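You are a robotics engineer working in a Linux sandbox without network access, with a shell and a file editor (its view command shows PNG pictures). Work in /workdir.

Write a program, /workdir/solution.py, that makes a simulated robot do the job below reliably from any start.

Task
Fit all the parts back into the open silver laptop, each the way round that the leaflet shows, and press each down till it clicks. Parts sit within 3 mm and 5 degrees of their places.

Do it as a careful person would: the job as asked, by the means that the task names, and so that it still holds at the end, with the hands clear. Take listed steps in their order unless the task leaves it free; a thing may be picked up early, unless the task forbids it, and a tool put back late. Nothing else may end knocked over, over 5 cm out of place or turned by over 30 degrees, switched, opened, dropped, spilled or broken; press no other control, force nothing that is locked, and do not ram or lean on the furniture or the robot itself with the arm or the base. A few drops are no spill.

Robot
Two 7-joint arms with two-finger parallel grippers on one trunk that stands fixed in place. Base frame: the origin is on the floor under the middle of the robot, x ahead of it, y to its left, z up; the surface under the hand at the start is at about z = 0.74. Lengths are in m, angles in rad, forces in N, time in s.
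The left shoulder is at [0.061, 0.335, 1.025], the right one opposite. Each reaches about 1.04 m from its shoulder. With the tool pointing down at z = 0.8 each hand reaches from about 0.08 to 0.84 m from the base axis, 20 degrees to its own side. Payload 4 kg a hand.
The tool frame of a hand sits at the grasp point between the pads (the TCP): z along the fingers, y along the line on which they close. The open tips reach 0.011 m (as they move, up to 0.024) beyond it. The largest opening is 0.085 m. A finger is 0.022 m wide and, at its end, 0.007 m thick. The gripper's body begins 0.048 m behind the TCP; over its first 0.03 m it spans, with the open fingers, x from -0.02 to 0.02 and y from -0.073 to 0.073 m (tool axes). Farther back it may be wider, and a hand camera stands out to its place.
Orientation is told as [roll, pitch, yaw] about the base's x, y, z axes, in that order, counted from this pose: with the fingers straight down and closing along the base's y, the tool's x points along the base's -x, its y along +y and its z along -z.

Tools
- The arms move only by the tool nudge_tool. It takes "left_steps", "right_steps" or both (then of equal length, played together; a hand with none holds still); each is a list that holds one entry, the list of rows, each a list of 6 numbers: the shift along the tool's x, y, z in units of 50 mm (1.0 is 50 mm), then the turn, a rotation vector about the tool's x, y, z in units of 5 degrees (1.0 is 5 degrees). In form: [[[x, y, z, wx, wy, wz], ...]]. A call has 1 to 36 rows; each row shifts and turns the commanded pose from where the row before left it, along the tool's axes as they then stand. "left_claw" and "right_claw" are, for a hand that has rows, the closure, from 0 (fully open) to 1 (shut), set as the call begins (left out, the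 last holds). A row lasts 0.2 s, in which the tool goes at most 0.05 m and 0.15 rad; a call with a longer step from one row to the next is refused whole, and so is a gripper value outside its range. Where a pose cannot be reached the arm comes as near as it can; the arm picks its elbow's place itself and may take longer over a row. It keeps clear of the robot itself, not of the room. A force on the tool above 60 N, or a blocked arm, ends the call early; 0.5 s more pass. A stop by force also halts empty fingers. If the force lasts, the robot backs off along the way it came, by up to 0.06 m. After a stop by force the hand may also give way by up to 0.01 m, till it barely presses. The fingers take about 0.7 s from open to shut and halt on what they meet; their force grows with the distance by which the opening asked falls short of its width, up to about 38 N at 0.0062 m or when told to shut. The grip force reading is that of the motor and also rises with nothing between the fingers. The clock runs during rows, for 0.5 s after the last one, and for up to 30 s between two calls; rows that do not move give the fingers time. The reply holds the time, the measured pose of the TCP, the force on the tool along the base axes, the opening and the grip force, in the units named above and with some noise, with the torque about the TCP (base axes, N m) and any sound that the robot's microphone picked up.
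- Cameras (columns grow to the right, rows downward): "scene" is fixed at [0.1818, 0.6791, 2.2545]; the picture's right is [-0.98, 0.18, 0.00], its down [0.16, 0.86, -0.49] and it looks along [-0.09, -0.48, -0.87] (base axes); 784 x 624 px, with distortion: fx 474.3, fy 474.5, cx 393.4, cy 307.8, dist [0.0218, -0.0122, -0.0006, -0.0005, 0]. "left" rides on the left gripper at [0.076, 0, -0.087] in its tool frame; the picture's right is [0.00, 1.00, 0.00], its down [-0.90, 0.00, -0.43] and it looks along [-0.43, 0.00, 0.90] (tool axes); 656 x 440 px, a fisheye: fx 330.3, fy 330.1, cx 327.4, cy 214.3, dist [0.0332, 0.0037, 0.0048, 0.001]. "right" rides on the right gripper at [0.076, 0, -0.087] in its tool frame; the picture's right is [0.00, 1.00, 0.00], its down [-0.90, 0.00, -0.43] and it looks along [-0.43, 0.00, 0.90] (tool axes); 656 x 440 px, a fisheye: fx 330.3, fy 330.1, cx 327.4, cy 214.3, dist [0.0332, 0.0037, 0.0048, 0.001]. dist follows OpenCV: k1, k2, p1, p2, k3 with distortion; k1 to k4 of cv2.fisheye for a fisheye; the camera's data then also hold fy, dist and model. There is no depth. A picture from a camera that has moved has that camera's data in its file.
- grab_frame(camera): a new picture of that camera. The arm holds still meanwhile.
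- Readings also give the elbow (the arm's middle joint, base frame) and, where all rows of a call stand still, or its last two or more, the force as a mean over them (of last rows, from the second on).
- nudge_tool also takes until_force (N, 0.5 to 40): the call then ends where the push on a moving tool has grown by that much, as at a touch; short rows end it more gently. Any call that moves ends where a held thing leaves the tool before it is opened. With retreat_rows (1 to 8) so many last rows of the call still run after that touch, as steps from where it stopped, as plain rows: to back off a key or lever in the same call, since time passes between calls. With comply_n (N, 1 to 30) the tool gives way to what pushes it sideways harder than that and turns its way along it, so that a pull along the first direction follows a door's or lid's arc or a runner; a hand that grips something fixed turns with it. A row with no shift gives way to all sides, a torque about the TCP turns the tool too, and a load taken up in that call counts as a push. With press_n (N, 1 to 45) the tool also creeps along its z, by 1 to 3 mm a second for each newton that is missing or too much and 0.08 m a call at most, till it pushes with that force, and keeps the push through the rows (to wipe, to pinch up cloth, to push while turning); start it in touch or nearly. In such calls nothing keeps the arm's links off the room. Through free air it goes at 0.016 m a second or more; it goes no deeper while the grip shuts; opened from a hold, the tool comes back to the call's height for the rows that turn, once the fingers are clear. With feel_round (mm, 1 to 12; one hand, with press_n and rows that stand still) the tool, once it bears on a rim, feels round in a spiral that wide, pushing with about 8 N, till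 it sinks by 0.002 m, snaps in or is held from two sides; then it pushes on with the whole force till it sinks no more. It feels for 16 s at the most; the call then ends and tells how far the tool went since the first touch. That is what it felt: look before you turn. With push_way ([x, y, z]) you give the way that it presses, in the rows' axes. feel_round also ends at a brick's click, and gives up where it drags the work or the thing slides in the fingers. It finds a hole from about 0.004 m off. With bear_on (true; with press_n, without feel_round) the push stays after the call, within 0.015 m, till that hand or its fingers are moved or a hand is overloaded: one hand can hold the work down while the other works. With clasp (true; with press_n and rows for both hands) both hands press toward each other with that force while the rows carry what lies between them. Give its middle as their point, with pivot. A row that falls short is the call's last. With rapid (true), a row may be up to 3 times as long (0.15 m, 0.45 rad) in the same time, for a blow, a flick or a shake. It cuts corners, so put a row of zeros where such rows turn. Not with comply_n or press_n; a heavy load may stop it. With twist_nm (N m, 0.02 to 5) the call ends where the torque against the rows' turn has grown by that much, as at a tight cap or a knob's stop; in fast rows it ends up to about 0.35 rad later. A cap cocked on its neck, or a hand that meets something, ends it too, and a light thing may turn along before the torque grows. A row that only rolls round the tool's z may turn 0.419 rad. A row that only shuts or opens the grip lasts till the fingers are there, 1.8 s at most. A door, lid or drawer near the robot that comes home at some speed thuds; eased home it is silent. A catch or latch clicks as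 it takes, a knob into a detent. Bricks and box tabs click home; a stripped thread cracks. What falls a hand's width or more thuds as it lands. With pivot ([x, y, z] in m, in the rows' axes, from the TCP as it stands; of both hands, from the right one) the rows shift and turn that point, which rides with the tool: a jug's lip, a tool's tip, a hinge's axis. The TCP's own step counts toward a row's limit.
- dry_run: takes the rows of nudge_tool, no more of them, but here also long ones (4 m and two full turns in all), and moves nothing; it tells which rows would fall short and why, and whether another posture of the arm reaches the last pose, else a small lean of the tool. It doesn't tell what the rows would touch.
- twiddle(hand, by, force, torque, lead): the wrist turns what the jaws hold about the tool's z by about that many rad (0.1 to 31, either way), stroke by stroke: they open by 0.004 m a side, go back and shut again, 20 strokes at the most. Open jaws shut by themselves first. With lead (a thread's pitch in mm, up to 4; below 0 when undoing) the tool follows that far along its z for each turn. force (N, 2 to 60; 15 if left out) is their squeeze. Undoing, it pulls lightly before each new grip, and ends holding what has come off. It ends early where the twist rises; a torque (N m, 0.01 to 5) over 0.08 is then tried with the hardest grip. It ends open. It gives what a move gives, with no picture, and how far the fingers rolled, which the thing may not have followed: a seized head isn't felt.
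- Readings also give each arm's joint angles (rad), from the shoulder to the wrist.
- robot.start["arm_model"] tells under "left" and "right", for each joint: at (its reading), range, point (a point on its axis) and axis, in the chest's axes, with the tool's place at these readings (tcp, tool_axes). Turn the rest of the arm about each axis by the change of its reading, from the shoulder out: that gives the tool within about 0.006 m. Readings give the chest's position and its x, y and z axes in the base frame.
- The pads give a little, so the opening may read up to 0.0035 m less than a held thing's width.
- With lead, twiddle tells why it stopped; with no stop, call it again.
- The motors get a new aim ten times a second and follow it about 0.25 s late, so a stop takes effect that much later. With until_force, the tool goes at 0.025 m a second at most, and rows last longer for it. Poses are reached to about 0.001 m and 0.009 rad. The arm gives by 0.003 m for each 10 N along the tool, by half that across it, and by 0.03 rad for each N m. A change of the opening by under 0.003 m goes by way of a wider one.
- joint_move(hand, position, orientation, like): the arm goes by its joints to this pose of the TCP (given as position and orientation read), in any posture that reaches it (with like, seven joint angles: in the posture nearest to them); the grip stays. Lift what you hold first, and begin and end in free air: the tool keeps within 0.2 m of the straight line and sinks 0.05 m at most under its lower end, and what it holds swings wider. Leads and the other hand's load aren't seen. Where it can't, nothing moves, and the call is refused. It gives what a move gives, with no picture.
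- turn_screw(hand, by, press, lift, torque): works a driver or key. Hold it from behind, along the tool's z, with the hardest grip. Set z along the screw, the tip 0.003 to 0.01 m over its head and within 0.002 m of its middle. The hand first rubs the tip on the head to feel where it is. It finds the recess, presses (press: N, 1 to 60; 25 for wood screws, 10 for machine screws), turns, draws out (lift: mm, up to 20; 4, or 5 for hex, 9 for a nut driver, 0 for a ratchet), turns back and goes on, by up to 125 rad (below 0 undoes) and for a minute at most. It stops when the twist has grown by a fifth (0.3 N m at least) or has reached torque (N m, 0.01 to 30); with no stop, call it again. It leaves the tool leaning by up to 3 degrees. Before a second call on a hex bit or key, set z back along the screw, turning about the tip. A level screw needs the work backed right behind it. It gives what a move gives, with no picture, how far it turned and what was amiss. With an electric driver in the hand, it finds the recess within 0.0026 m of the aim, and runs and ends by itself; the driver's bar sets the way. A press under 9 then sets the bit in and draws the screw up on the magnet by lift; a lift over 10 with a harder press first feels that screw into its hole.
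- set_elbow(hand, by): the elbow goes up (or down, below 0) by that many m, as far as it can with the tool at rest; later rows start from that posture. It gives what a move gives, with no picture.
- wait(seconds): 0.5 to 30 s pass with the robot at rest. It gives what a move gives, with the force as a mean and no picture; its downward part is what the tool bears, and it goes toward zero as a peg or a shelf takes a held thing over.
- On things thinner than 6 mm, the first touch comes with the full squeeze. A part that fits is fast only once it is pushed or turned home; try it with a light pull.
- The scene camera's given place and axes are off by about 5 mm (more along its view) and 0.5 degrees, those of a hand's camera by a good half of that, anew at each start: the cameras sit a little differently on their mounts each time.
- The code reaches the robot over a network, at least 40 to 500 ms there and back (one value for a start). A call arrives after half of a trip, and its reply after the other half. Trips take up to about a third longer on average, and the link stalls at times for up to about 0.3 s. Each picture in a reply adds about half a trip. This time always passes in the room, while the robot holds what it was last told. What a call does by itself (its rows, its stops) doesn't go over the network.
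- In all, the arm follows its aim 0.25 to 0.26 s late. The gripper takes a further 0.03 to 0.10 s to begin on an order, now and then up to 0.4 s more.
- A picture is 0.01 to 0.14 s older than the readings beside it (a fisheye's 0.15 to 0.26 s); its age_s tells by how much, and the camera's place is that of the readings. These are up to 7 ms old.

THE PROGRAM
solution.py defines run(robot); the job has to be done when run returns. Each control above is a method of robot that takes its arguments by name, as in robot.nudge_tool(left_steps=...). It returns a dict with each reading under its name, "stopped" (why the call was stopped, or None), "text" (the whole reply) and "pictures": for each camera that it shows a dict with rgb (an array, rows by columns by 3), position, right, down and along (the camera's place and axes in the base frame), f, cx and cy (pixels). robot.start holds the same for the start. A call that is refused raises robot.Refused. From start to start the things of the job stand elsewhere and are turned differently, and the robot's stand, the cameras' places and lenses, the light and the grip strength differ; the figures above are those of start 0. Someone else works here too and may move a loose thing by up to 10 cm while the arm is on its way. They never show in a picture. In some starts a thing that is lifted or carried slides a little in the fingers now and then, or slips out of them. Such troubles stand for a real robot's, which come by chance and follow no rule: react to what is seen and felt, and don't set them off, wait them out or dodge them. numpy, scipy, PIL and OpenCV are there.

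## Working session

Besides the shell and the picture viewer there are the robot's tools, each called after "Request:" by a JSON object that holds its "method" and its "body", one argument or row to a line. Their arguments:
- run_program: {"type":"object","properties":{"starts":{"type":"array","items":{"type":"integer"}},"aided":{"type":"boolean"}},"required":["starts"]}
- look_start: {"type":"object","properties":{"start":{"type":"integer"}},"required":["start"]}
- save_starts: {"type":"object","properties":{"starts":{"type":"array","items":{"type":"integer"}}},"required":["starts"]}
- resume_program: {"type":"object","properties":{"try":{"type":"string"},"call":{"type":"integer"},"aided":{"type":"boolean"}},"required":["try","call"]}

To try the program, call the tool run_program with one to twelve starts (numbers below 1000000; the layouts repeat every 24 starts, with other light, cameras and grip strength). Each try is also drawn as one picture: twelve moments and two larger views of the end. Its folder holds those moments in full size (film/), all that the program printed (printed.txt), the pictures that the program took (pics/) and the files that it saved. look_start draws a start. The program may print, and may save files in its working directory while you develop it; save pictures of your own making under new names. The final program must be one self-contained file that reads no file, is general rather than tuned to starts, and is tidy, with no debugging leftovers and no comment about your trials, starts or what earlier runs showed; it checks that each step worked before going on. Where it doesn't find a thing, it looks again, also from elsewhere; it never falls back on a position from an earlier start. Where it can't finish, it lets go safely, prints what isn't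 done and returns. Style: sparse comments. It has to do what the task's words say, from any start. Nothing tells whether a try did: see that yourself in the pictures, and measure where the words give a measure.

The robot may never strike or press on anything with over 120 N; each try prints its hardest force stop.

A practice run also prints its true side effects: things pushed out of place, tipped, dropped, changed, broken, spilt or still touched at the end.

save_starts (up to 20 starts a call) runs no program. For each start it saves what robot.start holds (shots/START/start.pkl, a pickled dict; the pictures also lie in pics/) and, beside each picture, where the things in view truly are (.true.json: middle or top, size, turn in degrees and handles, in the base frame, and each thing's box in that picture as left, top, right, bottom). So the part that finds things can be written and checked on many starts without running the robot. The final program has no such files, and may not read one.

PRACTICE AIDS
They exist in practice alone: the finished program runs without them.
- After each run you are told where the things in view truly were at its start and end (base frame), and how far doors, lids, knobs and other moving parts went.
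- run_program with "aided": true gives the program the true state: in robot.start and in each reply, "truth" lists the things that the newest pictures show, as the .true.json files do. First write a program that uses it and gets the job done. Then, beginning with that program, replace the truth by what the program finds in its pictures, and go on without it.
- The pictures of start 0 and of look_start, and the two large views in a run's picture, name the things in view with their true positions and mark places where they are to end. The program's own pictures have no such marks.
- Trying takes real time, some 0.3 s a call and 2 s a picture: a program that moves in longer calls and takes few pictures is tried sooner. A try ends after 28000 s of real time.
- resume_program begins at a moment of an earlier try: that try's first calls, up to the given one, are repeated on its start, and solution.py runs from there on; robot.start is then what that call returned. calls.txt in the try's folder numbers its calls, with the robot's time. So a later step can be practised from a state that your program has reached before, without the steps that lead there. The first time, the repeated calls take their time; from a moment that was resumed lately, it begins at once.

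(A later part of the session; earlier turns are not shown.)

```bash
cd /workdir && wc -l dev/p*.py && cat dev/p0_head.py dev/p1_shapes.py dev/p2_models.py
```

```text
   65 dev/p0_head.py
   76 dev/p1_shapes.py
  136 dev/p2_models.py
  227 dev/p3_vision.py
  155 dev/p4_arm.py
  119 dev/p5_scene.py
  194 dev/p6_plan.py
  364 dev/p7_job.py
   48 dev/plansim.py
 1384 total
"""Refit the parts of the silver laptop, in the order and the way round that its leaflet shows."""
import contextlib
import copy
import functools
import itertools
from collections import Counter, namedtuple

import cv2
import numpy as np
from scipy import fft
from scipy.optimize import least_squares
from scipy.spatial.transform import Rotation

BENCH_Z = 0.74
MM = 0.001


# Geometry: poses are 4 x 4 matrices.

def pose(position=(0, 0, 0), yaw=0.0, lean=(0, 0)):
    c, s = np.cos(yaw), np.sin(yaw)
    out = np.eye(4)
    out[:3, :3] = np.array([[c, -s, 0], [s, c, 0], [0, 0, 1]]) @ cv2.Rodrigues(np.array([*lean, 0.0]))[0]
    out[:3, 3] = position
    return out


def apply(frame, points):
    return np.asarray(points) @ frame[:3, :3].T + frame[:3, 3]


def inv(frame):
    return np.linalg.inv(frame)


def shifted(frame, x=0.0, y=0.0, z=0.0):
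    out = frame.copy()
    out[:3, 3] += (x, y, z)
    return out


def yaw_of(frame):
    return np.arctan2(frame[1, 0] - frame[0, 1], frame[0, 0] + frame[1, 1])


def lean_of(frame):
    return Rotation.from_matrix((pose(yaw=-yaw_of(frame)) @ frame)[:3, :3]).as_rotvec()[:2]


def levelled(frame):
    return pose(frame[:3, 3], yaw_of(frame))


def tilt_of(frame):
    return np.arccos(np.clip(frame[2, 2], -1, 1))


def wrap(angle, period=2 * np.pi):
    return (angle + period / 2) % period - period / 2


def apart(a, b):
    return np.linalg.norm(a[:2, 3] - b[:2, 3])


# Looks of things, in mm: flat faces drawn from the bottom up. A face's wall is the height of the
# side below its outline; faces with wall None give colour but no edges.

Face = namedtuple('Face', 'outline z colour wall', defaults=[0])


def box(x0, x1, y0, y1, radius=0):
    if not radius:
        return np.array([[x1, y1], [x0, y1], [x0, y0], [x1, y0]], float)
    corners = box(x0 + radius, x1 - radius, y0 + radius, y1 - radius)
    steps = np.linspace(0, 1, 4 if radius < 8 else 7)
    return np.array([corner + radius * np.array([np.cos(a), np.sin(a)])
                     for k, corner in enumerate(corners) for a in (k + steps) * np.pi / 2])


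def disc(x, y, radius):
    return box(x - radius, x + radius, y - radius, y + radius, radius)


class Model:
    def __init__(self, height, faces, piece=4.0):
        self.faces, self.height = faces, height * MM
        corners = np.vstack([face.outline for face in faces]) * MM
        self.low, self.high = corners.min(0), corners.max(0)
        self.radius = np.linalg.norm(corners, axis=1).max()
        self.top = max(face.z for face in faces) * MM
        self.corners = np.array(list(itertools.product(*zip(self.low, self.high), (0, self.top))))
        edges = np.array([edge for k in range(len(faces)) for edge in self._edges(k, piece)])
        self.middle, self.half, self.wall = edges[:, :3] * MM, edges[:, 3:6] * MM, edges[:, 6] * MM
        self.contrast = edges[:, 7:]
        grid = itertools.product(*np.linspace(self.low, self.high, 32)[1:-1].T / MM)
        covered = [(point, faces[k]) for point in grid if (k := self._face_at(point)) >= 0]
        self.dots = np.array([(*point, face.z) for point, face in covered]) * MM
        self.colours = np.array([face.colour for _, face in covered], np.float32)

    def _face_at(self, point):
        inside = [k for k, face in enumerate(self.faces)
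                  if cv2.pointPolygonTest(face.outline.astype(np.float32), tuple(point), False) > 0]
        return max(inside, default=-1)

    def _edges(self, k, piece):
        face = self.faces[k]
        if face.wall is None:
            return
        for a, b in zip(face.outline, np.roll(face.outline, -1, 0)):
            length = np.linalg.norm(b - a)
            count = int(np.ceil(length / piece - 0.1))
            for i in range(count):
                middle = a + (b - a) * (i + 0.5) / count
                normal = np.array([b[1] - a[1], a[0] - b[0]]) / length
                beyond = self._face_at(middle + 0.6 * normal)
                if self._face_at(middle - 0.6 * normal) != k or beyond > k:
                    continue
                contrast = np.subtract(face.colour, self.faces[beyond].colour) * (beyond >= 0)
                contrast = contrast / max(np.linalg.norm(contrast), 1)
                yield [*middle, face.z, *(b - a) / count / 2, 0, face.wall, *contrast]

    def draw(self, yaw, scale, ground):
        """Top view with scale metres per pixel and its weights, with a rim of ground if given."""
        rim, fine = 0.003 + 0.04 * self.radius, 3
        half = int((self.radius + rim) / scale) + 1
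        size = (2 * half + 1) * fine
        image = np.full((size, size, 3), ground or self.faces[0].colour, np.uint8)
        weight = np.zeros((size, size), np.uint8)
        turn = np.array([[np.cos(yaw), np.sin(yaw)], [-np.sin(yaw), np.cos(yaw)]])
        for face in self.faces:
            points = [np.round(face.outline @ turn * MM * fine / scale + (size - 1) / 2).astype(np.int32)]
            cv2.fillPoly(image, points, face.colour)
            cv2.fillPoly(weight, points, 255)
            if ground:
                cv2.polylines(weight, points, True, 255, int(2 * rim * fine / scale))
        image, weight = (cv2.resize(a, (2 * half + 1,) * 2, interpolation=cv2.INTER_AREA)
                         for a in (image, weight))
        return image.astype(np.float32), weight.astype(np.float32) / 255


MAT, PINK = (125, 146, 128), (190, 145, 155)
WHITE, STEEL, GREY = (225, 222, 215), (160, 158, 155), (88, 88, 90)
DARK, BLACK = (62, 61, 58), (45, 44, 42)
GREEN, BLUE, OLIVE = (66, 112, 70), (52, 88, 145), (100, 108, 60)
YELLOW, GOLD, COPPER, ORANGE = (225, 190, 60), (205, 170, 85), (195, 125, 75), (225, 125, 60)

LAPTOP = Model(12.5, [
    Face(box(-170, 170, -118, 118), 10, GREY, None),
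    Face(box(-86.1, 86.1, 59.9, 98.1), 10.4, DARK),
    Face(box(-150.2, -113.8, 78.9, 93.1), 10.4, DARK),
    Face(box(113.8, 150.2, 78.9, 93.1), 10.4, DARK),
    Face(box(-136.2, -87.8, -100.2, -51.8), 10.3, DARK),
    Face(box(-162, -150, -102, -48), 14.3, BLACK, 3.8),
    Face(box(140, 158.1, 4, 36.2), 13.2, DARK, 2.7),
    Face(box(135.9, 158.1, -84, -27.8), 13.2, DARK, 2.7),
    Face(box(35.9, 124.1, -24, 40.1), 10.2, STEEL),
    Face(box(44.6, 115.5, -15, 31.1), 10.9, DARK),
    Face(box(26, 128.1, -110, -29.9), 10.2, STEEL),
    Face(box(-50, 27, -110, -99), 10.2, STEEL, None),
    Face(box(36.6, 55.5, -73, -51), 14.4, DARK, 3.9),
    Face(np.array([[24.2, 48.2], [-163.8, 48.2], [-163.8, -38], [-76, -38], [-76, -95], [24.2, -95]]),
         13.6, GREEN, 1.4),
    Face(box(-145.1, -102.9, 34.9, 45.1), 13.6, WHITE),
    Face(box(-168, -150, 17.5, 32), 20, STEEL, None),
    Face(box(-67.8, -8.2, 15, 37), 16.8, WHITE),
    Face(box(-62, -14, 42, 46), 16.8, WHITE, None),
    Face(box(-43, -17, -31, -5), 14.5, OLIVE, None),
    Face(box(19, 35, -10, 26), 15, BLACK, None),
    Face(box(35, 38, -8, 24), 14, GOLD),
    Face(box(19, 27.5, -76, -48), 15, BLACK, None),
    Face(box(-81, -51, -113, -99), 16, STEEL, None),
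    Face(box(131, 161, -113, -99), 16, STEEL, None),
    *[Face(disc(x, y, 3.55), 13.7, GOLD) for x, y in ((-158, 42), (-86, 42), (18, 42), (-70, -89), (18, -89))],
    *[Face(disc(x, y, 2.05), 15, GOLD) for x, y in
      ((-160, 108), (-100, 108), (100, 108), (160, 108), (-160, 58), (160, 54))],
], piece=7)
LEAFLET_EDGE = Model(5, [
    Face(box(-14, 20, -226, 226), 0, MAT, None),
    Face(box(0, 20, -210, 210), 5, WHITE),
], piece=20)
SHEET = Model(0, [Face(box(4, 301, -210, 210), 2, WHITE)], piece=15)
SHEET.middle, SHEET.half = (apply(pose(lean=(0, -np.pi / 3)), points) for points in (SHEET.middle, SHEET.half))
FAN = Model(10.8, [
    Face(box(-28, 28, -28, 28, 3), 10.7, STEEL),
    Face(box(-28, -22.5, -24, 24), 11.2, YELLOW),
    Face(disc(0.9, 0, 20.9), 10.9, (55, 55, 55)),
    Face(box(-6.1, 7.9, -3.6, 3.6), 10.7, (190, 188, 182)),
])
PIPE = Model(6, [
    Face(box(-75.5, -59.5, -51, 4), 5, (150, 95, 55), None),
    Face(box(41.8, 75.2, 17.3, 50.7), 5, (215, 152, 85), 4.8),
    Face(np.array([[41.5, 37.8], [-39, 37.8], [-52, 36.8], [-62, 33.6], [-68.8, 27.8], [-71.3, 20], [-71.3, -51],
                   [-63.7, -51], [-63.7, 19], [-62, 23.7], [-58, 26.9], [-50.5, 29.2], [-39, 30.2], [41.5, 30.2]]),
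         7.7, COPPER),
    Face(box(40, 73, 30.2, 37.8), 7.7, COPPER, None),
], piece=6)
RAM = Model(2.5, [
    Face(box(-33.7, 33.7, -15, 15), 2.2, GREEN, 0.8),
    Face(box(-32, 32, 11.6, 15), 2.3, GOLD),
    Face(box(3, 29.2, -9.6, 2.8), 3.6, (195, 193, 188)),
    Face(box(-29.6, -18.2, -10.7, 3.7), 3, GREY),
    Face(box(-14.6, -3.2, -10.7, 3.7), 3, GREY),
    Face(box(-15, 15, 4.5, 9.7), 3, DARK),
])
CELL = Model(5.3, [
    Face(disc(0, 0, 10.2), 5.1, YELLOW, 4.8),
    Face(disc(0, 0, 6.2), 5.5, STEEL),
])
WIFI = Model(3, [
    Face(box(-13.5, 13.5, -15, 15), 1.3, GREEN, 0.8),
    Face(box(-13.5, -11, -13, 13), 1.3, GOLD, None),
    Face(box(-10.2, 10.2, -10.3, 12.4), 3.9, WHITE),
    Face(box(-7.5, 7.5, -3, 9), 3.9, (185, 185, 182), None),
    Face(disc(1, -12.7, 1.3), 2, GOLD, None),
    Face(disc(7, -12.7, 1.3), 2, GOLD, None),
], piece=3)
CHARGER = Model(5, [
    Face(box(-13, 13, -20, 20), 1.3, GREEN, 1.2),
    Face(box(-11.3, -6.9, -5.1, 5.1), 3.7, WHITE),
    Face(box(-4, 12.5, -6.6, 6.6), 11.3, YELLOW, 9.7),
], piece=3)
PORTS = Model(4, [
    Face(box(-15, 15, -32, 32), 1.3, BLUE, 0.8),
    Face(box(-12.7, -7.4, -9.1, 9.1), 3.4, WHITE),
    Face(box(-2, 14.9, 3.9, 18), 8.2, STEEL),
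    Face(box(-2, 14.9, -18, -3.9), 8.2, STEEL),
])
DISK = Model(8.2, [
    Face(box(-38.9, 38.9, -26.7, 26.7), 8, (180, 178, 175)),
    Face(box(-27.8, 34.9, -22, 22), 8.3, WHITE, None),
    Face(box(-24, 29, -18, 7), 8.3, (185, 182, 175), None),
    Face(box(-27.8, 34.9, 11.9, 22.9), 8.3, ORANGE),
    Face(box(-39, -33.3, -17.5, 17.5), 8.2, DARK),
])
SPEAKER = Model(10, [
    Face(box(-22, 22, -11, 11), 9.3, BLACK, 8.5),
    Face(box(-14.3, 14.3, -8.7, 8.7, 5.5), 10.1, (180, 178, 170)),
    Face(box(-11.4, 11.4, -6, 6, 4), 10.2, BLACK),
    Face(disc(-18, 0, 2.65), 10.3, (105, 135, 195)),
    Face(disc(18, 0, 2.65), 10.3, (105, 135, 195)),
])
BATTERY = Model(10.5, [
    Face(box(-89.8, 89.8, -22.9, 22.9), 10.1, (56, 54, 52), 9.2),
    Face(box(-79.9, -54.5, -22.9, -12), 10.9, (200, 195, 185), 4.8),
    Face(box(44, 76.4, -14.6, 1.9), 10.8, (175, 175, 175)),
    Face(box(-35, 75, 8, 14), 10.8, GREY, None),
], piece=6)

# A grip: its middle, the turn of the closing line from the part's y axis, the part's width there,
# the finger tips' height over the part's foot (mm, degrees) and how much it is disliked.
Grip = namedtuple('Grip', 'x y turn width tips cost')
# A kind of part: its bays in the laptop, how many turns of it look alike, and spots to press on.
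Kind = namedtuple('Kind', 'name model bays symmetry grips spots')

LEAFLET_ORDER = [
    Kind('fan', FAN, [(-112, -76, 10.7)], 1,
         [Grip(0, 0, 0, 56, 4, 0), Grip(0, 0, 90, 56, 4, 0)], [(0, 0, 11)]),
    Kind('heat pipe', PIPE, [(-88.5, -52, 14.6)], 1,
         [Grip(0, 34, 0, 8, 2.5, 0), Grip(58.5, 34, 90, 34, 1.5, 6)], [(58.5, 34, 8), (0, 34, 8)]),
    Kind('ram board', RAM, [(-38, 26, 16.8)], 1,
         [Grip(0, 0, 0, 30, -2, 0), Grip(0, 0, 90, 67.6, -2, 4)], [(0, 0, 3.6)]),
    Kind('clock cell', CELL, [(92, -64, 12.8)], 4,
         [Grip(0, 0, turn, 20.4, 1, 0) for turn in (0, 90)], [(0, 0, 5.5)]),
    Kind('wifi module', WIFI, [(46, -62, 14.6)], 1,
         [Grip(0, 0, 90, 27, -2.5, 0), Grip(0, 0, 0, 30, -2.5, 0)], [(0, 0, 4)]),
    Kind('charging board', CHARGER, [(149, 20, 13.6)], 1,
         [Grip(4.2, 0, 0, 13.2, 5, 0), Grip(4.2, 0, 90, 16.5, 5, 1)], [(2, 0, 11.3)]),
    Kind('port board', PORTS, [(147, -56, 13.6)], 1,
         [Grip(6.5, 0, 0, 36, 3, 0), Grip(6.5, 0, 90, 17, 4.4, 1.5)], [(2, 0, 8.2)]),
    Kind('disk', DISK, [(80, 8, 11.5)], 1,
         [Grip(0, 0, 0, 54, 2.5, 0), Grip(0, 0, 90, 78, 3.5, 3)], [(0, 0, 8.3)]),
    Kind('speaker', SPEAKER, [(-132, 86, 10.6), (132, 86, 10.6)], 2,
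         [Grip(0, 0, 0, 22, 2.5, 0), Grip(0, 0, 90, 44, 4, 1)], [(0, 0, 10.2)]),
    Kind('battery', BATTERY, [(0, 79, 10.6)], 1,
         [Grip(0, 0, 0, 46, 3.5, 0)], [(0, 0, 10.8)]),
]
```

```bash
cd /workdir && cat dev/p3_vision.py dev/p4_arm.py
```

```text
# Vision. A hand's frame has its origin at the TCP and is level when the fingers point down.

TOOL = np.diag([-1.0, 1, -1, 1])
LENS = pose((-0.0763, 0, 0.0869), np.pi / 2, (np.pi - 0.4448, 0))
TONES = np.array([[1 / 3, 1 / 3, 1 / 3], [1.2, -1.2, 0], [0.45, 0.45, -0.9]], np.float32)
# Leeway of a fitted pose: x, y, z in mm, then turns about them in degrees.
LYING, ANYHOW = (5, 5, 0.01, 0.01, 0.01, 5), (5, 5, 5, 4, 4, 5)


def tip_depth(opening):
    """How far the finger tips reach beyond the TCP; they swing on links."""
    return np.sqrt(0.0572 ** 2 - (opening / 2 - 0.0054) ** 2) - 0.0328


def nudged(frame, change):
    return frame @ pose(change[:3], change[5], change[3:5])


class View:
    """A picture from a hand camera. The array mount holds that camera's mounting error."""

    def __init__(self, picture, hand, opening, mount):
        self.hand, self.mount = hand, mount
        self.focal = np.array([picture['f'], picture.get('fy', picture['f'])])
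        self.centre = np.array([picture['cx'], picture['cy']])
        self.dist = np.array(picture['dist'][:4])
        self.image = picture['rgb'].astype(np.float32)
        self.free = np.zeros(self.image.shape[:2], np.uint8)
        self.free[3:-45, 3:-3] = 1
        pad, tip = opening / 2, tip_depth(opening)
        finger = [(pad - 0.001, 0.001), (pad + 0.008, 0.001), (pad + 0.017, -0.02),
                  (pad + 0.02, -0.04), (pad - 0.001, -0.04)]
        links = [(pad, -0.042), (pad + 0.036, -0.042), (0.075, -0.09), (0.003, -0.085)]
        for side, (half, profile) in itertools.product((1, -1), ((0.012, finger), (0.02, links))):
            points = [(x, side * y, -tip - z) for x in (-half, half) for y, z in profile]
            self.free = self.without([apply(hand, points)]).free

    @property
    def lens(self):
        return nudged(self.hand @ LENS, self.mount)

    def project(self, points):
        local = apply(inv(self.lens), points)
        off_axis = np.hypot(local[..., 0], local[..., 1]) + 1e-12
        angle = np.arctan2(off_axis, local[..., 2])
        bent = angle * np.polyval([*self.dist[::-1], 1], angle ** 2)
        return local[..., :2] * (bent / off_axis)[..., None] * self.focal + self.centre

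    def without(self, bodies):
        """The same view with these convex bodies masked out."""
        view = copy.copy(self)
        view.free = self.free.copy()
        for body in bodies:
            filled = (body[:, None] + body[None]).reshape(-1, 3) / 2
            hull = cv2.convexHull(np.clip(self.project(filled), -2000, 2000).astype(np.int32))
            cv2.fillConvexPoly(view.free, hull, 0)
            cv2.polylines(view.free, [hull], True, 0, 5)
        return view


def sample(image, pixels, how=cv2.INTER_LINEAR):
    return cv2.remap(image, np.clip(pixels, -9999, 9999).astype(np.float32), None, how)


def top_view(views, centre, reach, scale):
    """Stitch the views on the level plane through centre; columns run along x, rows along y."""
    xs, ys = (c + np.arange(-int(r / scale), int(r / scale) + 1) * scale for c, r in zip(centre, reach))
    points = np.stack([*np.meshgrid(xs, ys), np.full((len(ys), len(xs)), centre[2])], -1)
    image, best = np.zeros(points.shape, np.float32), np.zeros(points.shape[:2])
    for view in views:
        pixels, offset = view.project(points), points - view.lens[:3, 3]
        height = abs(offset[0, 0, 2])
        merit = sample(view.free, pixels, cv2.INTER_NEAREST) * height / np.linalg.norm(offset, axis=-1) ** 3
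        soft = cv2.GaussianBlur(view.image, (0, 0), max(0.3, 0.35 * scale * view.focal[0] / height))
        image = np.where((merit > best)[..., None], sample(soft, pixels), image)
        best = np.maximum(best, merit)
    return points, image, (best > 0).astype(np.float32)


def white_balance(view):
    """Gains that give the mat, the greener half of what is seen on the bench, its own colour."""
    _, image, seen = top_view([view], (0.55, 0, BENCH_Z), (0.3, 0.48), 0.005)
    colours = image[seen > 0]
    green = colours[:, 1] / (colours[:, 0] + colours[:, 2] + 1)
    return np.float32(MAT / np.median(colours[green > np.median(green)], 0))


def likeness(both, spread_a, spread_b):
    """A correlation that also asks for similar contrast."""
    return both / (0.7 * np.sqrt(spread_a * spread_b) + 0.15 * (spread_a + spread_b))


def match(views, model, centre, reach, scale, yaws, ground, count=1, shown=0.6):
    """The best (likeness, pose) pairs for a level model whose foot is within reach of centre."""
    margin = 1.04 * model.radius + 0.003 + 2 * scale
    points, image, valid = top_view(views, np.add(centre, (0, 0, model.height)), np.add(reach, margin), scale)
    tones = image @ TONES.T * valid[..., None]
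    shape = [fft.next_fast_len(n, True) for n in valid.shape]
    seen = fft.rfft2(np.array([*tones.transpose(2, 0, 1), (tones ** 2).sum(-1), valid]), shape)
    best = turned = None
    for yaw in yaws:
        drawn, weight = model.draw(yaw, scale, ground)
        drawn = cv2.GaussianBlur(drawn, (0, 0), 0.6) @ TONES.T
        layers = np.array([*drawn.transpose(2, 0, 1), (drawn ** 2).sum(-1), np.ones_like(weight)])
        want = fft.rfft2(layers * weight, shape).conj()
        size = len(weight)
        sums = fft.irfft2(np.array([(seen[:3] * want[:3]).sum(0), seen[0] * want[4], seen[4] * want[0],
                                    seen[3] * want[4], seen[4] * want[3], seen[4] * want[4]]), shape)
        sums = sums[:, :valid.shape[0] - size + 1, :valid.shape[1] - size + 1]
        share = sums[5] / weight.sum()
        both, a, b, aa, bb = sums[:5] / np.maximum(sums[5], 1)
        score = likeness(both - a * b, np.maximum(aa - a * a, 1), np.maximum(bb - b * b, 1))
        score = np.where(share > shown, score - 0.1 * (1 - share), -1)
        if best is None:
            best, turned = np.full(score.shape, -2.0), np.zeros(score.shape)
        turned[score > best] = yaw
        best = np.maximum(best, score)
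    found = []
    for _ in range(count):
        row, column = np.unravel_index(best.argmax(), best.shape)
        x, y, _ = points[row + size // 2, column + size // 2]
        found.append((best[row, column], pose((x, y, centre[2]), turned[row, column])))
        cv2.circle(best, (int(column), int(row)), int(0.02 / scale), -2, -1)
    return found


def find_edges(view, model, place, span):
    """Model points, the pixels of their edges within span pixels, the normals there, and weights."""
    outward = np.cross(model.half, (0, 0, 1))
    facing = ((apply(inv(place), view.lens[:3, 3]) - model.middle) * outward).sum(1) > 0
    points = model.middle - np.outer(model.wall * facing, (0, 0, 1))
    pixels = view.project(apply(place, points))
    along = (view.project(apply(place, points + model.half)) - view.project(apply(place, points - model.half))) / 2
    normal = along[:, ::-1] * (-1, 1) / (np.linalg.norm(along, axis=1, keepdims=True) + 1e-9)
    steps = np.arange(-span - 1, span + 1.1, 0.5)
    lines = pixels[:, None] + normal[:, None] * steps[:, None]
    profile = np.mean([sample(view.image, lines + along[:, None] * t, cv2.INTER_CUBIC)
                       for t in np.linspace(-0.8, 0.8, 7)], 0)
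    slope = cv2.GaussianBlur(profile[:, :-2] - profile[:, 2:], (5, 1), 1.0)
    strength = np.where(model.contrast.any(1)[:, None], (slope * model.contrast[:, None]).sum(-1),
                        np.linalg.norm(slope, axis=-1))
    before, here, after = strength[:, :-2], strength[:, 1:-1], strength[:, 2:]
    peaks = (here > before) & (here >= after) & (here > 2.5)
    merit = peaks * np.sqrt(np.abs(here)) * np.exp(-(steps[2:-2] / span) ** 2)
    pick = (np.arange(len(points)), merit.argmax(1))
    bend = np.minimum(before[pick] + after[pick] - 2 * here[pick], -1e-6)
    offset = steps[2:-2][pick[1]] + np.clip(0.25 * (before[pick] - after[pick]) / bend, -0.5, 0.5)
    ends = pixels[:, None] + along[:, None] * np.array([[-0.8], [0], [0.8]])
    visible = sample(view.free, ends, cv2.INTER_NEAREST).all(1)
    weight = peaks[pick] * np.sqrt(np.clip(here[pick] / 20, 0, 1) * np.clip(np.linalg.norm(along, axis=1) / 4, 0, 1))
    weight *= np.where(model.wall * facing > 0, 0.5, 1)
    return points[visible], (pixels + normal * offset[:, None])[visible], normal[visible], weight[visible]


def fit(views, model, place, slack, mount=None, spans=(6, 4, 2.5)):
    """Fit a pose to the edges in the views, within the leeway slack.

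    Gives the pose and the share of its edges that were seen. A given mounting error is fitted in place.
    """
    leeway = np.r_[np.multiply(slack[:3], MM), np.radians(slack[3:])]
    mount_leeway = np.array([0.004] * 3 + [0.006] * 3)
    state = np.zeros(6) if mount is None else np.r_[np.zeros(6), mount / mount_leeway]

    def misses(state):
        if mount is not None:
            mount[:] = state[6:] * mount_leeway
        moved = nudged(place, state[:6] * leeway)
        return np.concatenate([((view.project(apply(moved, points)) - pixels) * normal).sum(1)
                               for view, (points, pixels, normal, _) in zip(views, edges)])

    for span in spans:
        edges = [find_edges(view, model, nudged(place, state[:6] * leeway), span) for view in views]
        weight = np.concatenate([edge[3] for edge in edges])
        for width in (span, span / 3, span / 5):
            trust = weight / np.sqrt(1 + (misses(state) / width) ** 2)
            state = least_squares(lambda s: np.r_[misses(s) * trust, s], state, max_nfev=3, method='trf',
                                  x_scale=100).x
    close = (np.abs(misses(state)) < 1.2) & (weight > 0)
    return nudged(place, state[:6] * leeway), close.sum() / max(len(close), 1)


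Sighting = namedtuple('Sighting', 'merit place')
NOTHING = Sighting(0, None)


def best_of(sightings):
    return max(sightings, key=lambda sighting: sighting.merit, default=NOTHING)


def colours_seen(view, model, place):
    pixels = view.project(apply(place, model.dots))[None]
    return sample(view.image, pixels)[0], sample(view.free, pixels, cv2.INTER_NEAREST)[0] > 0


def sight(view, model, guess, slack, spans=(6, 4, 2.5)):
    """Fit a pose and rate it from 0 to 1 by its edges and its colours."""
    if colours_seen(view, model, guess)[1].mean() < 0.25:
        return NOTHING
    place, support = fit([view], model, guess, slack, spans=spans)
    colours, shown = colours_seen(view, model, place)
    if shown.mean() < 0.25:
        return NOTHING
    a, b = (c[shown] @ TONES.T - (c[shown].mean(), 0, 0) for c in (colours, model.colours))
    return Sighting((support + likeness((a * b).sum(), (a * a).sum(), (b * b).sum())) / 2, place)


def recognise(views, kind, centre, reach, levels, count=1, allowed=lambda place: True):
    """The best sighting of a part within reach of centre; levels are (height, colour of the ground)."""
    def clearest(place):
        return max(views, key=lambda view: colours_seen(view, model, place)[1].mean() ** 2
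                   / np.linalg.norm(view.lens[:3, 3] - place[:3, 3]))

    model, best = kind.model, NOTHING
    scale = np.clip(model.radius / 16, 0.0012, 0.004)
    turns = int(min(2.5 * model.radius / scale, 60) / kind.symmetry) + 1
    yaws = np.arange(turns) / turns * 2 * np.pi / kind.symmetry
    for height, ground in levels:
        slack = LYING if ground else ANYHOW
        for _, guess in match(views, model, (*centre[:2], BENCH_Z + height), reach, scale, yaws, ground, count):
            found = sight(clearest(guess), model, guess, slack) if allowed(guess) else NOTHING
            if found.merit > max(best.merit - 0.1, 0.3):
                ways = (1, 2, 3) if np.ptp(model.high - model.low) < 0.005 else (2,)
                turned = [found.place @ pose(yaw=k * np.pi / 2) for k in ways if kind.symmetry == 1]
                best = best_of([best, found, *(sight(clearest(guess), model, other, slack) for other in turned)])
    return best



# Moving an arm.

UPPER_ARM, FOREARM, WRIST = 0.4208, 0.3143, 0.3095
SHORTEST, LONGEST = 0.31, 0.724
WIDEST, FINGER = 0.085, 0.011


class Mishap(Exception):
    """A step did not go as planned."""


@functools.lru_cache(None)
def hand_balls(opening):
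    """Balls (x, y, z, radius) round the fingers, their links, the gripper, the wrist and the camera."""
    pad, tip = opening / 2 / MM, tip_depth(opening) / MM
    paired = [(8, pad + 3, 3 - tip, 5), (7, pad + 5, 18 - tip, 6), (6, pad + 10, 35 - tip, 10),
              (5, pad + 24, 51 - tip, 8), (0, pad / 2 + 41, 64 - tip, 9), (0, 59, 80 - tip, 10),
              (0, 58, 96 - tip, 11), (0, pad / 2 + 10, 55, 21)]
    single = [(0, 0, 100, 44), (0, 0, 140, 44), (0, 0, 185, 50), (0, 0, 245, 52), (0, 0, 310, 62),
              (-78, 0, 97, 27), (-50, 0, 130, 27)]
    return MM * np.array([(i * x, j * y, z, r) for x, y, z, r in paired for i in (1, -1) for j in (1, -1)] + single)


def angle_between(a, b):
    return np.arccos(np.clip(((a[:3, :3] * b[:3, :3]).sum() - 1) / 2, -1, 1))


def blend(start, end, share):
    return pose(start[:3, 3] + share * (end[:3, 3] - start[:3, 3]),
                yaw_of(start) + share * wrap(yaw_of(end) - yaw_of(start)),
                lean_of(start) + share * (lean_of(end) - lean_of(start)))


def between(start, end, step):
    """Poses on the straight line from start to end, without the start."""
    count = int(max(np.linalg.norm((end - start)[:3, 3]) / step, angle_between(start, end) / 0.1)) + 1
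    return [blend(start, end, k / count) for k in range(1, count + 1)]


def taken_from(picture):
    lens = pose(picture['position'])
    lens[:3, :3] = Rotation.from_matrix(np.array([picture['right'], picture['down'], picture['along']]).T).as_matrix()
    return lens @ inv(LENS)


class Arm:
    def __init__(self, robot, name, readings):
        self.robot, self.name, self.readings = robot, name, readings
        self.side = 1 if name == 'left' else -1
        joints = robot.start['arm_model'][name]['point']
        self.shoulder = np.add(robot.start['chest position'], [*joints[0][:2], joints[1][2]])
        self.aim = self.hand
        self.mount = np.zeros(6)
        self.balance = np.ones(3, np.float32)
        self.clicks = 0

    def read(self, what):
        return self.readings[f'{self.name}_{what}']

    @property
    def hand(self):
        out = pose(self.read('position'))
        out[:3, :3] = Rotation.from_euler('xyz', self.read('orientation')).as_matrix()
        return out

    def wrist(self, hand):
        """Distance, bearing and height of the wrist from the shoulder."""
        x, y, z = hand[:3, 3] + WRIST * hand[:3, 2] - self.shoulder
        return np.array([np.hypot(x, y), np.arctan2(y, x), z])

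    def under_wrist(self, distance, bearing, z, yaw, lean=(0, 0)):
        hand = pose((0, 0, z), yaw, lean)
        hand[:2, 3] = self.shoulder[:2] + distance * np.array([np.cos(bearing), np.sin(bearing)]) - WRIST * hand[:2, 2]
        return hand

    def posture(self, hand):
        """With the elbow up: the arm's stretch, the wrist's bend and the last joint's turn from its end."""
        distance, bearing, height = self.wrist(hand)
        stretch = np.hypot(distance, height)
        fold = np.arccos(np.clip((FOREARM ** 2 + stretch ** 2 - UPPER_ARM ** 2) / (2 * FOREARM * stretch), -1, 1))
        forearm = hand[:3, :3].T @ pose(yaw=bearing, lean=(0, fold - np.arctan2(distance, -height)))[:3, :3]
        return stretch, forearm[2, 0], self.side * np.arctan2(forearm[1, 2], -forearm[0, 2]) % (2 * np.pi)

    def ease(self, hand):
        """About how many metres a pose lies inside the arm's limits."""
        stretch, bend, twist = self.posture(hand)
        return min(LONGEST - stretch, stretch - SHORTEST, 0.05 * (bend - 0.33), 0.03 * (2.85 - abs(twist - np.pi)))

    def swing(self, start, end):
        """Poses that take the wrist round the shoulder and turn the hand as its last joint allows."""
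        first, last = (np.r_[self.wrist(hand)[:2], hand[2, 3], yaw_of(hand), lean_of(hand)] for hand in (start, end))
        rough = self.side * (self.posture(end)[2] - self.posture(start)[2]) + last[1] - first[1]
        last[3] = first[3] + rough + wrap(last[3] - first[3] - rough)
        change = np.abs(last - first)
        length = np.linalg.norm([change[0], max(first[0], last[0]) * change[1], change[2]])
        length += WRIST * (np.hypot(*change[4:]) + change[3] * max(tilt_of(start), tilt_of(end)))
        count = int(max(length / 0.045, (change[3] + np.hypot(*change[4:])) / 0.14)) + 1
        return [self.under_wrist(*row[:4], row[4:]) for row in np.linspace(first, last, count + 1)[1:]]

    def play(self, path, opening=None, **options):
        """Go through the poses; gives the reason if the move was stopped."""
        if opening is not None:
            options[f'{self.name}_claw'] = float(np.clip(1 - opening / WIDEST, 0, 1))
        for first in range(0, len(path), 36):
            poses, rows = [self.aim, *path[first:first + 36]], []
            for a, b in zip(poses, poses[1:]):
                step = TOOL @ inv(a) @ b @ TOOL
                turn = Rotation.from_matrix(step[:3, :3]).as_rotvec(degrees=True)
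                rows.append(np.r_[step[:3, 3] / 0.05, turn / 5].round(7).tolist())
            reply = self.robot.nudge_tool(**{f'{self.name}_steps': [rows]}, **options)
            self.readings.update(reply)
            self.clicks += any(sound in str(reply.get('heard')) for sound in ('snap', 'click'))
            self.aim = self.stopping_point(poses) if reply['stopped'] else poses[-1]
            if reply['stopped']:
                return reply['stopped']
        return None

    def stopping_point(self, poses):
        hand, points = self.hand, []
        for a, b in zip(poses, poses[1:]):
            way = (b - a)[:3] * (0.1, 0.1, 0.1, 1)
            gone = (hand - a)[:3] * (0.1, 0.1, 0.1, 1)
            points.append(blend(a, b, np.clip((gone * way).sum() / ((way * way).sum() + 1e-12), -3, 3)))
        misses = [np.linalg.norm((hand - point)[:3] * (0.1, 0.1, 0.1, 1)) for point in points]
        return points[np.argmin(misses)] if min(misses) < 0.004 else hand

    def follow(self, path, opening=None):
        stopped = self.play(path, opening)
        if stopped:
            raise Mishap(stopped)

    def line(self, end, step=0.012):
        return between(self.aim, end, step)

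    def touch(self, depth, force, step=0.001):
        """Sink until the push has grown by force; tells whether it did."""
        return bool(self.play(self.line(shifted(self.aim, z=-depth), step), until_force=force))

    def view(self, picture):
        view = View(picture, blend(self.hand, taken_from(picture), 0.5), self.read('opening'), self.mount)
        view.image *= self.balance
        return view

    def look(self):
        """A picture; it is taken again if the hand was still creeping."""
        for again in range(3):
            if again:
                self.play([self.aim])
            picture = self.robot.grab_frame(camera=self.name)['pictures'][self.name]
            ground = [apply(hand, (0, 0, -0.06)) for hand in (self.hand, taken_from(picture))]
            if np.linalg.norm(ground[0] - ground[1]) < 0.9 * MM and angle_between(self.hand, taken_from(picture)) < 0.007:
                break
        return self.view(picture)
```

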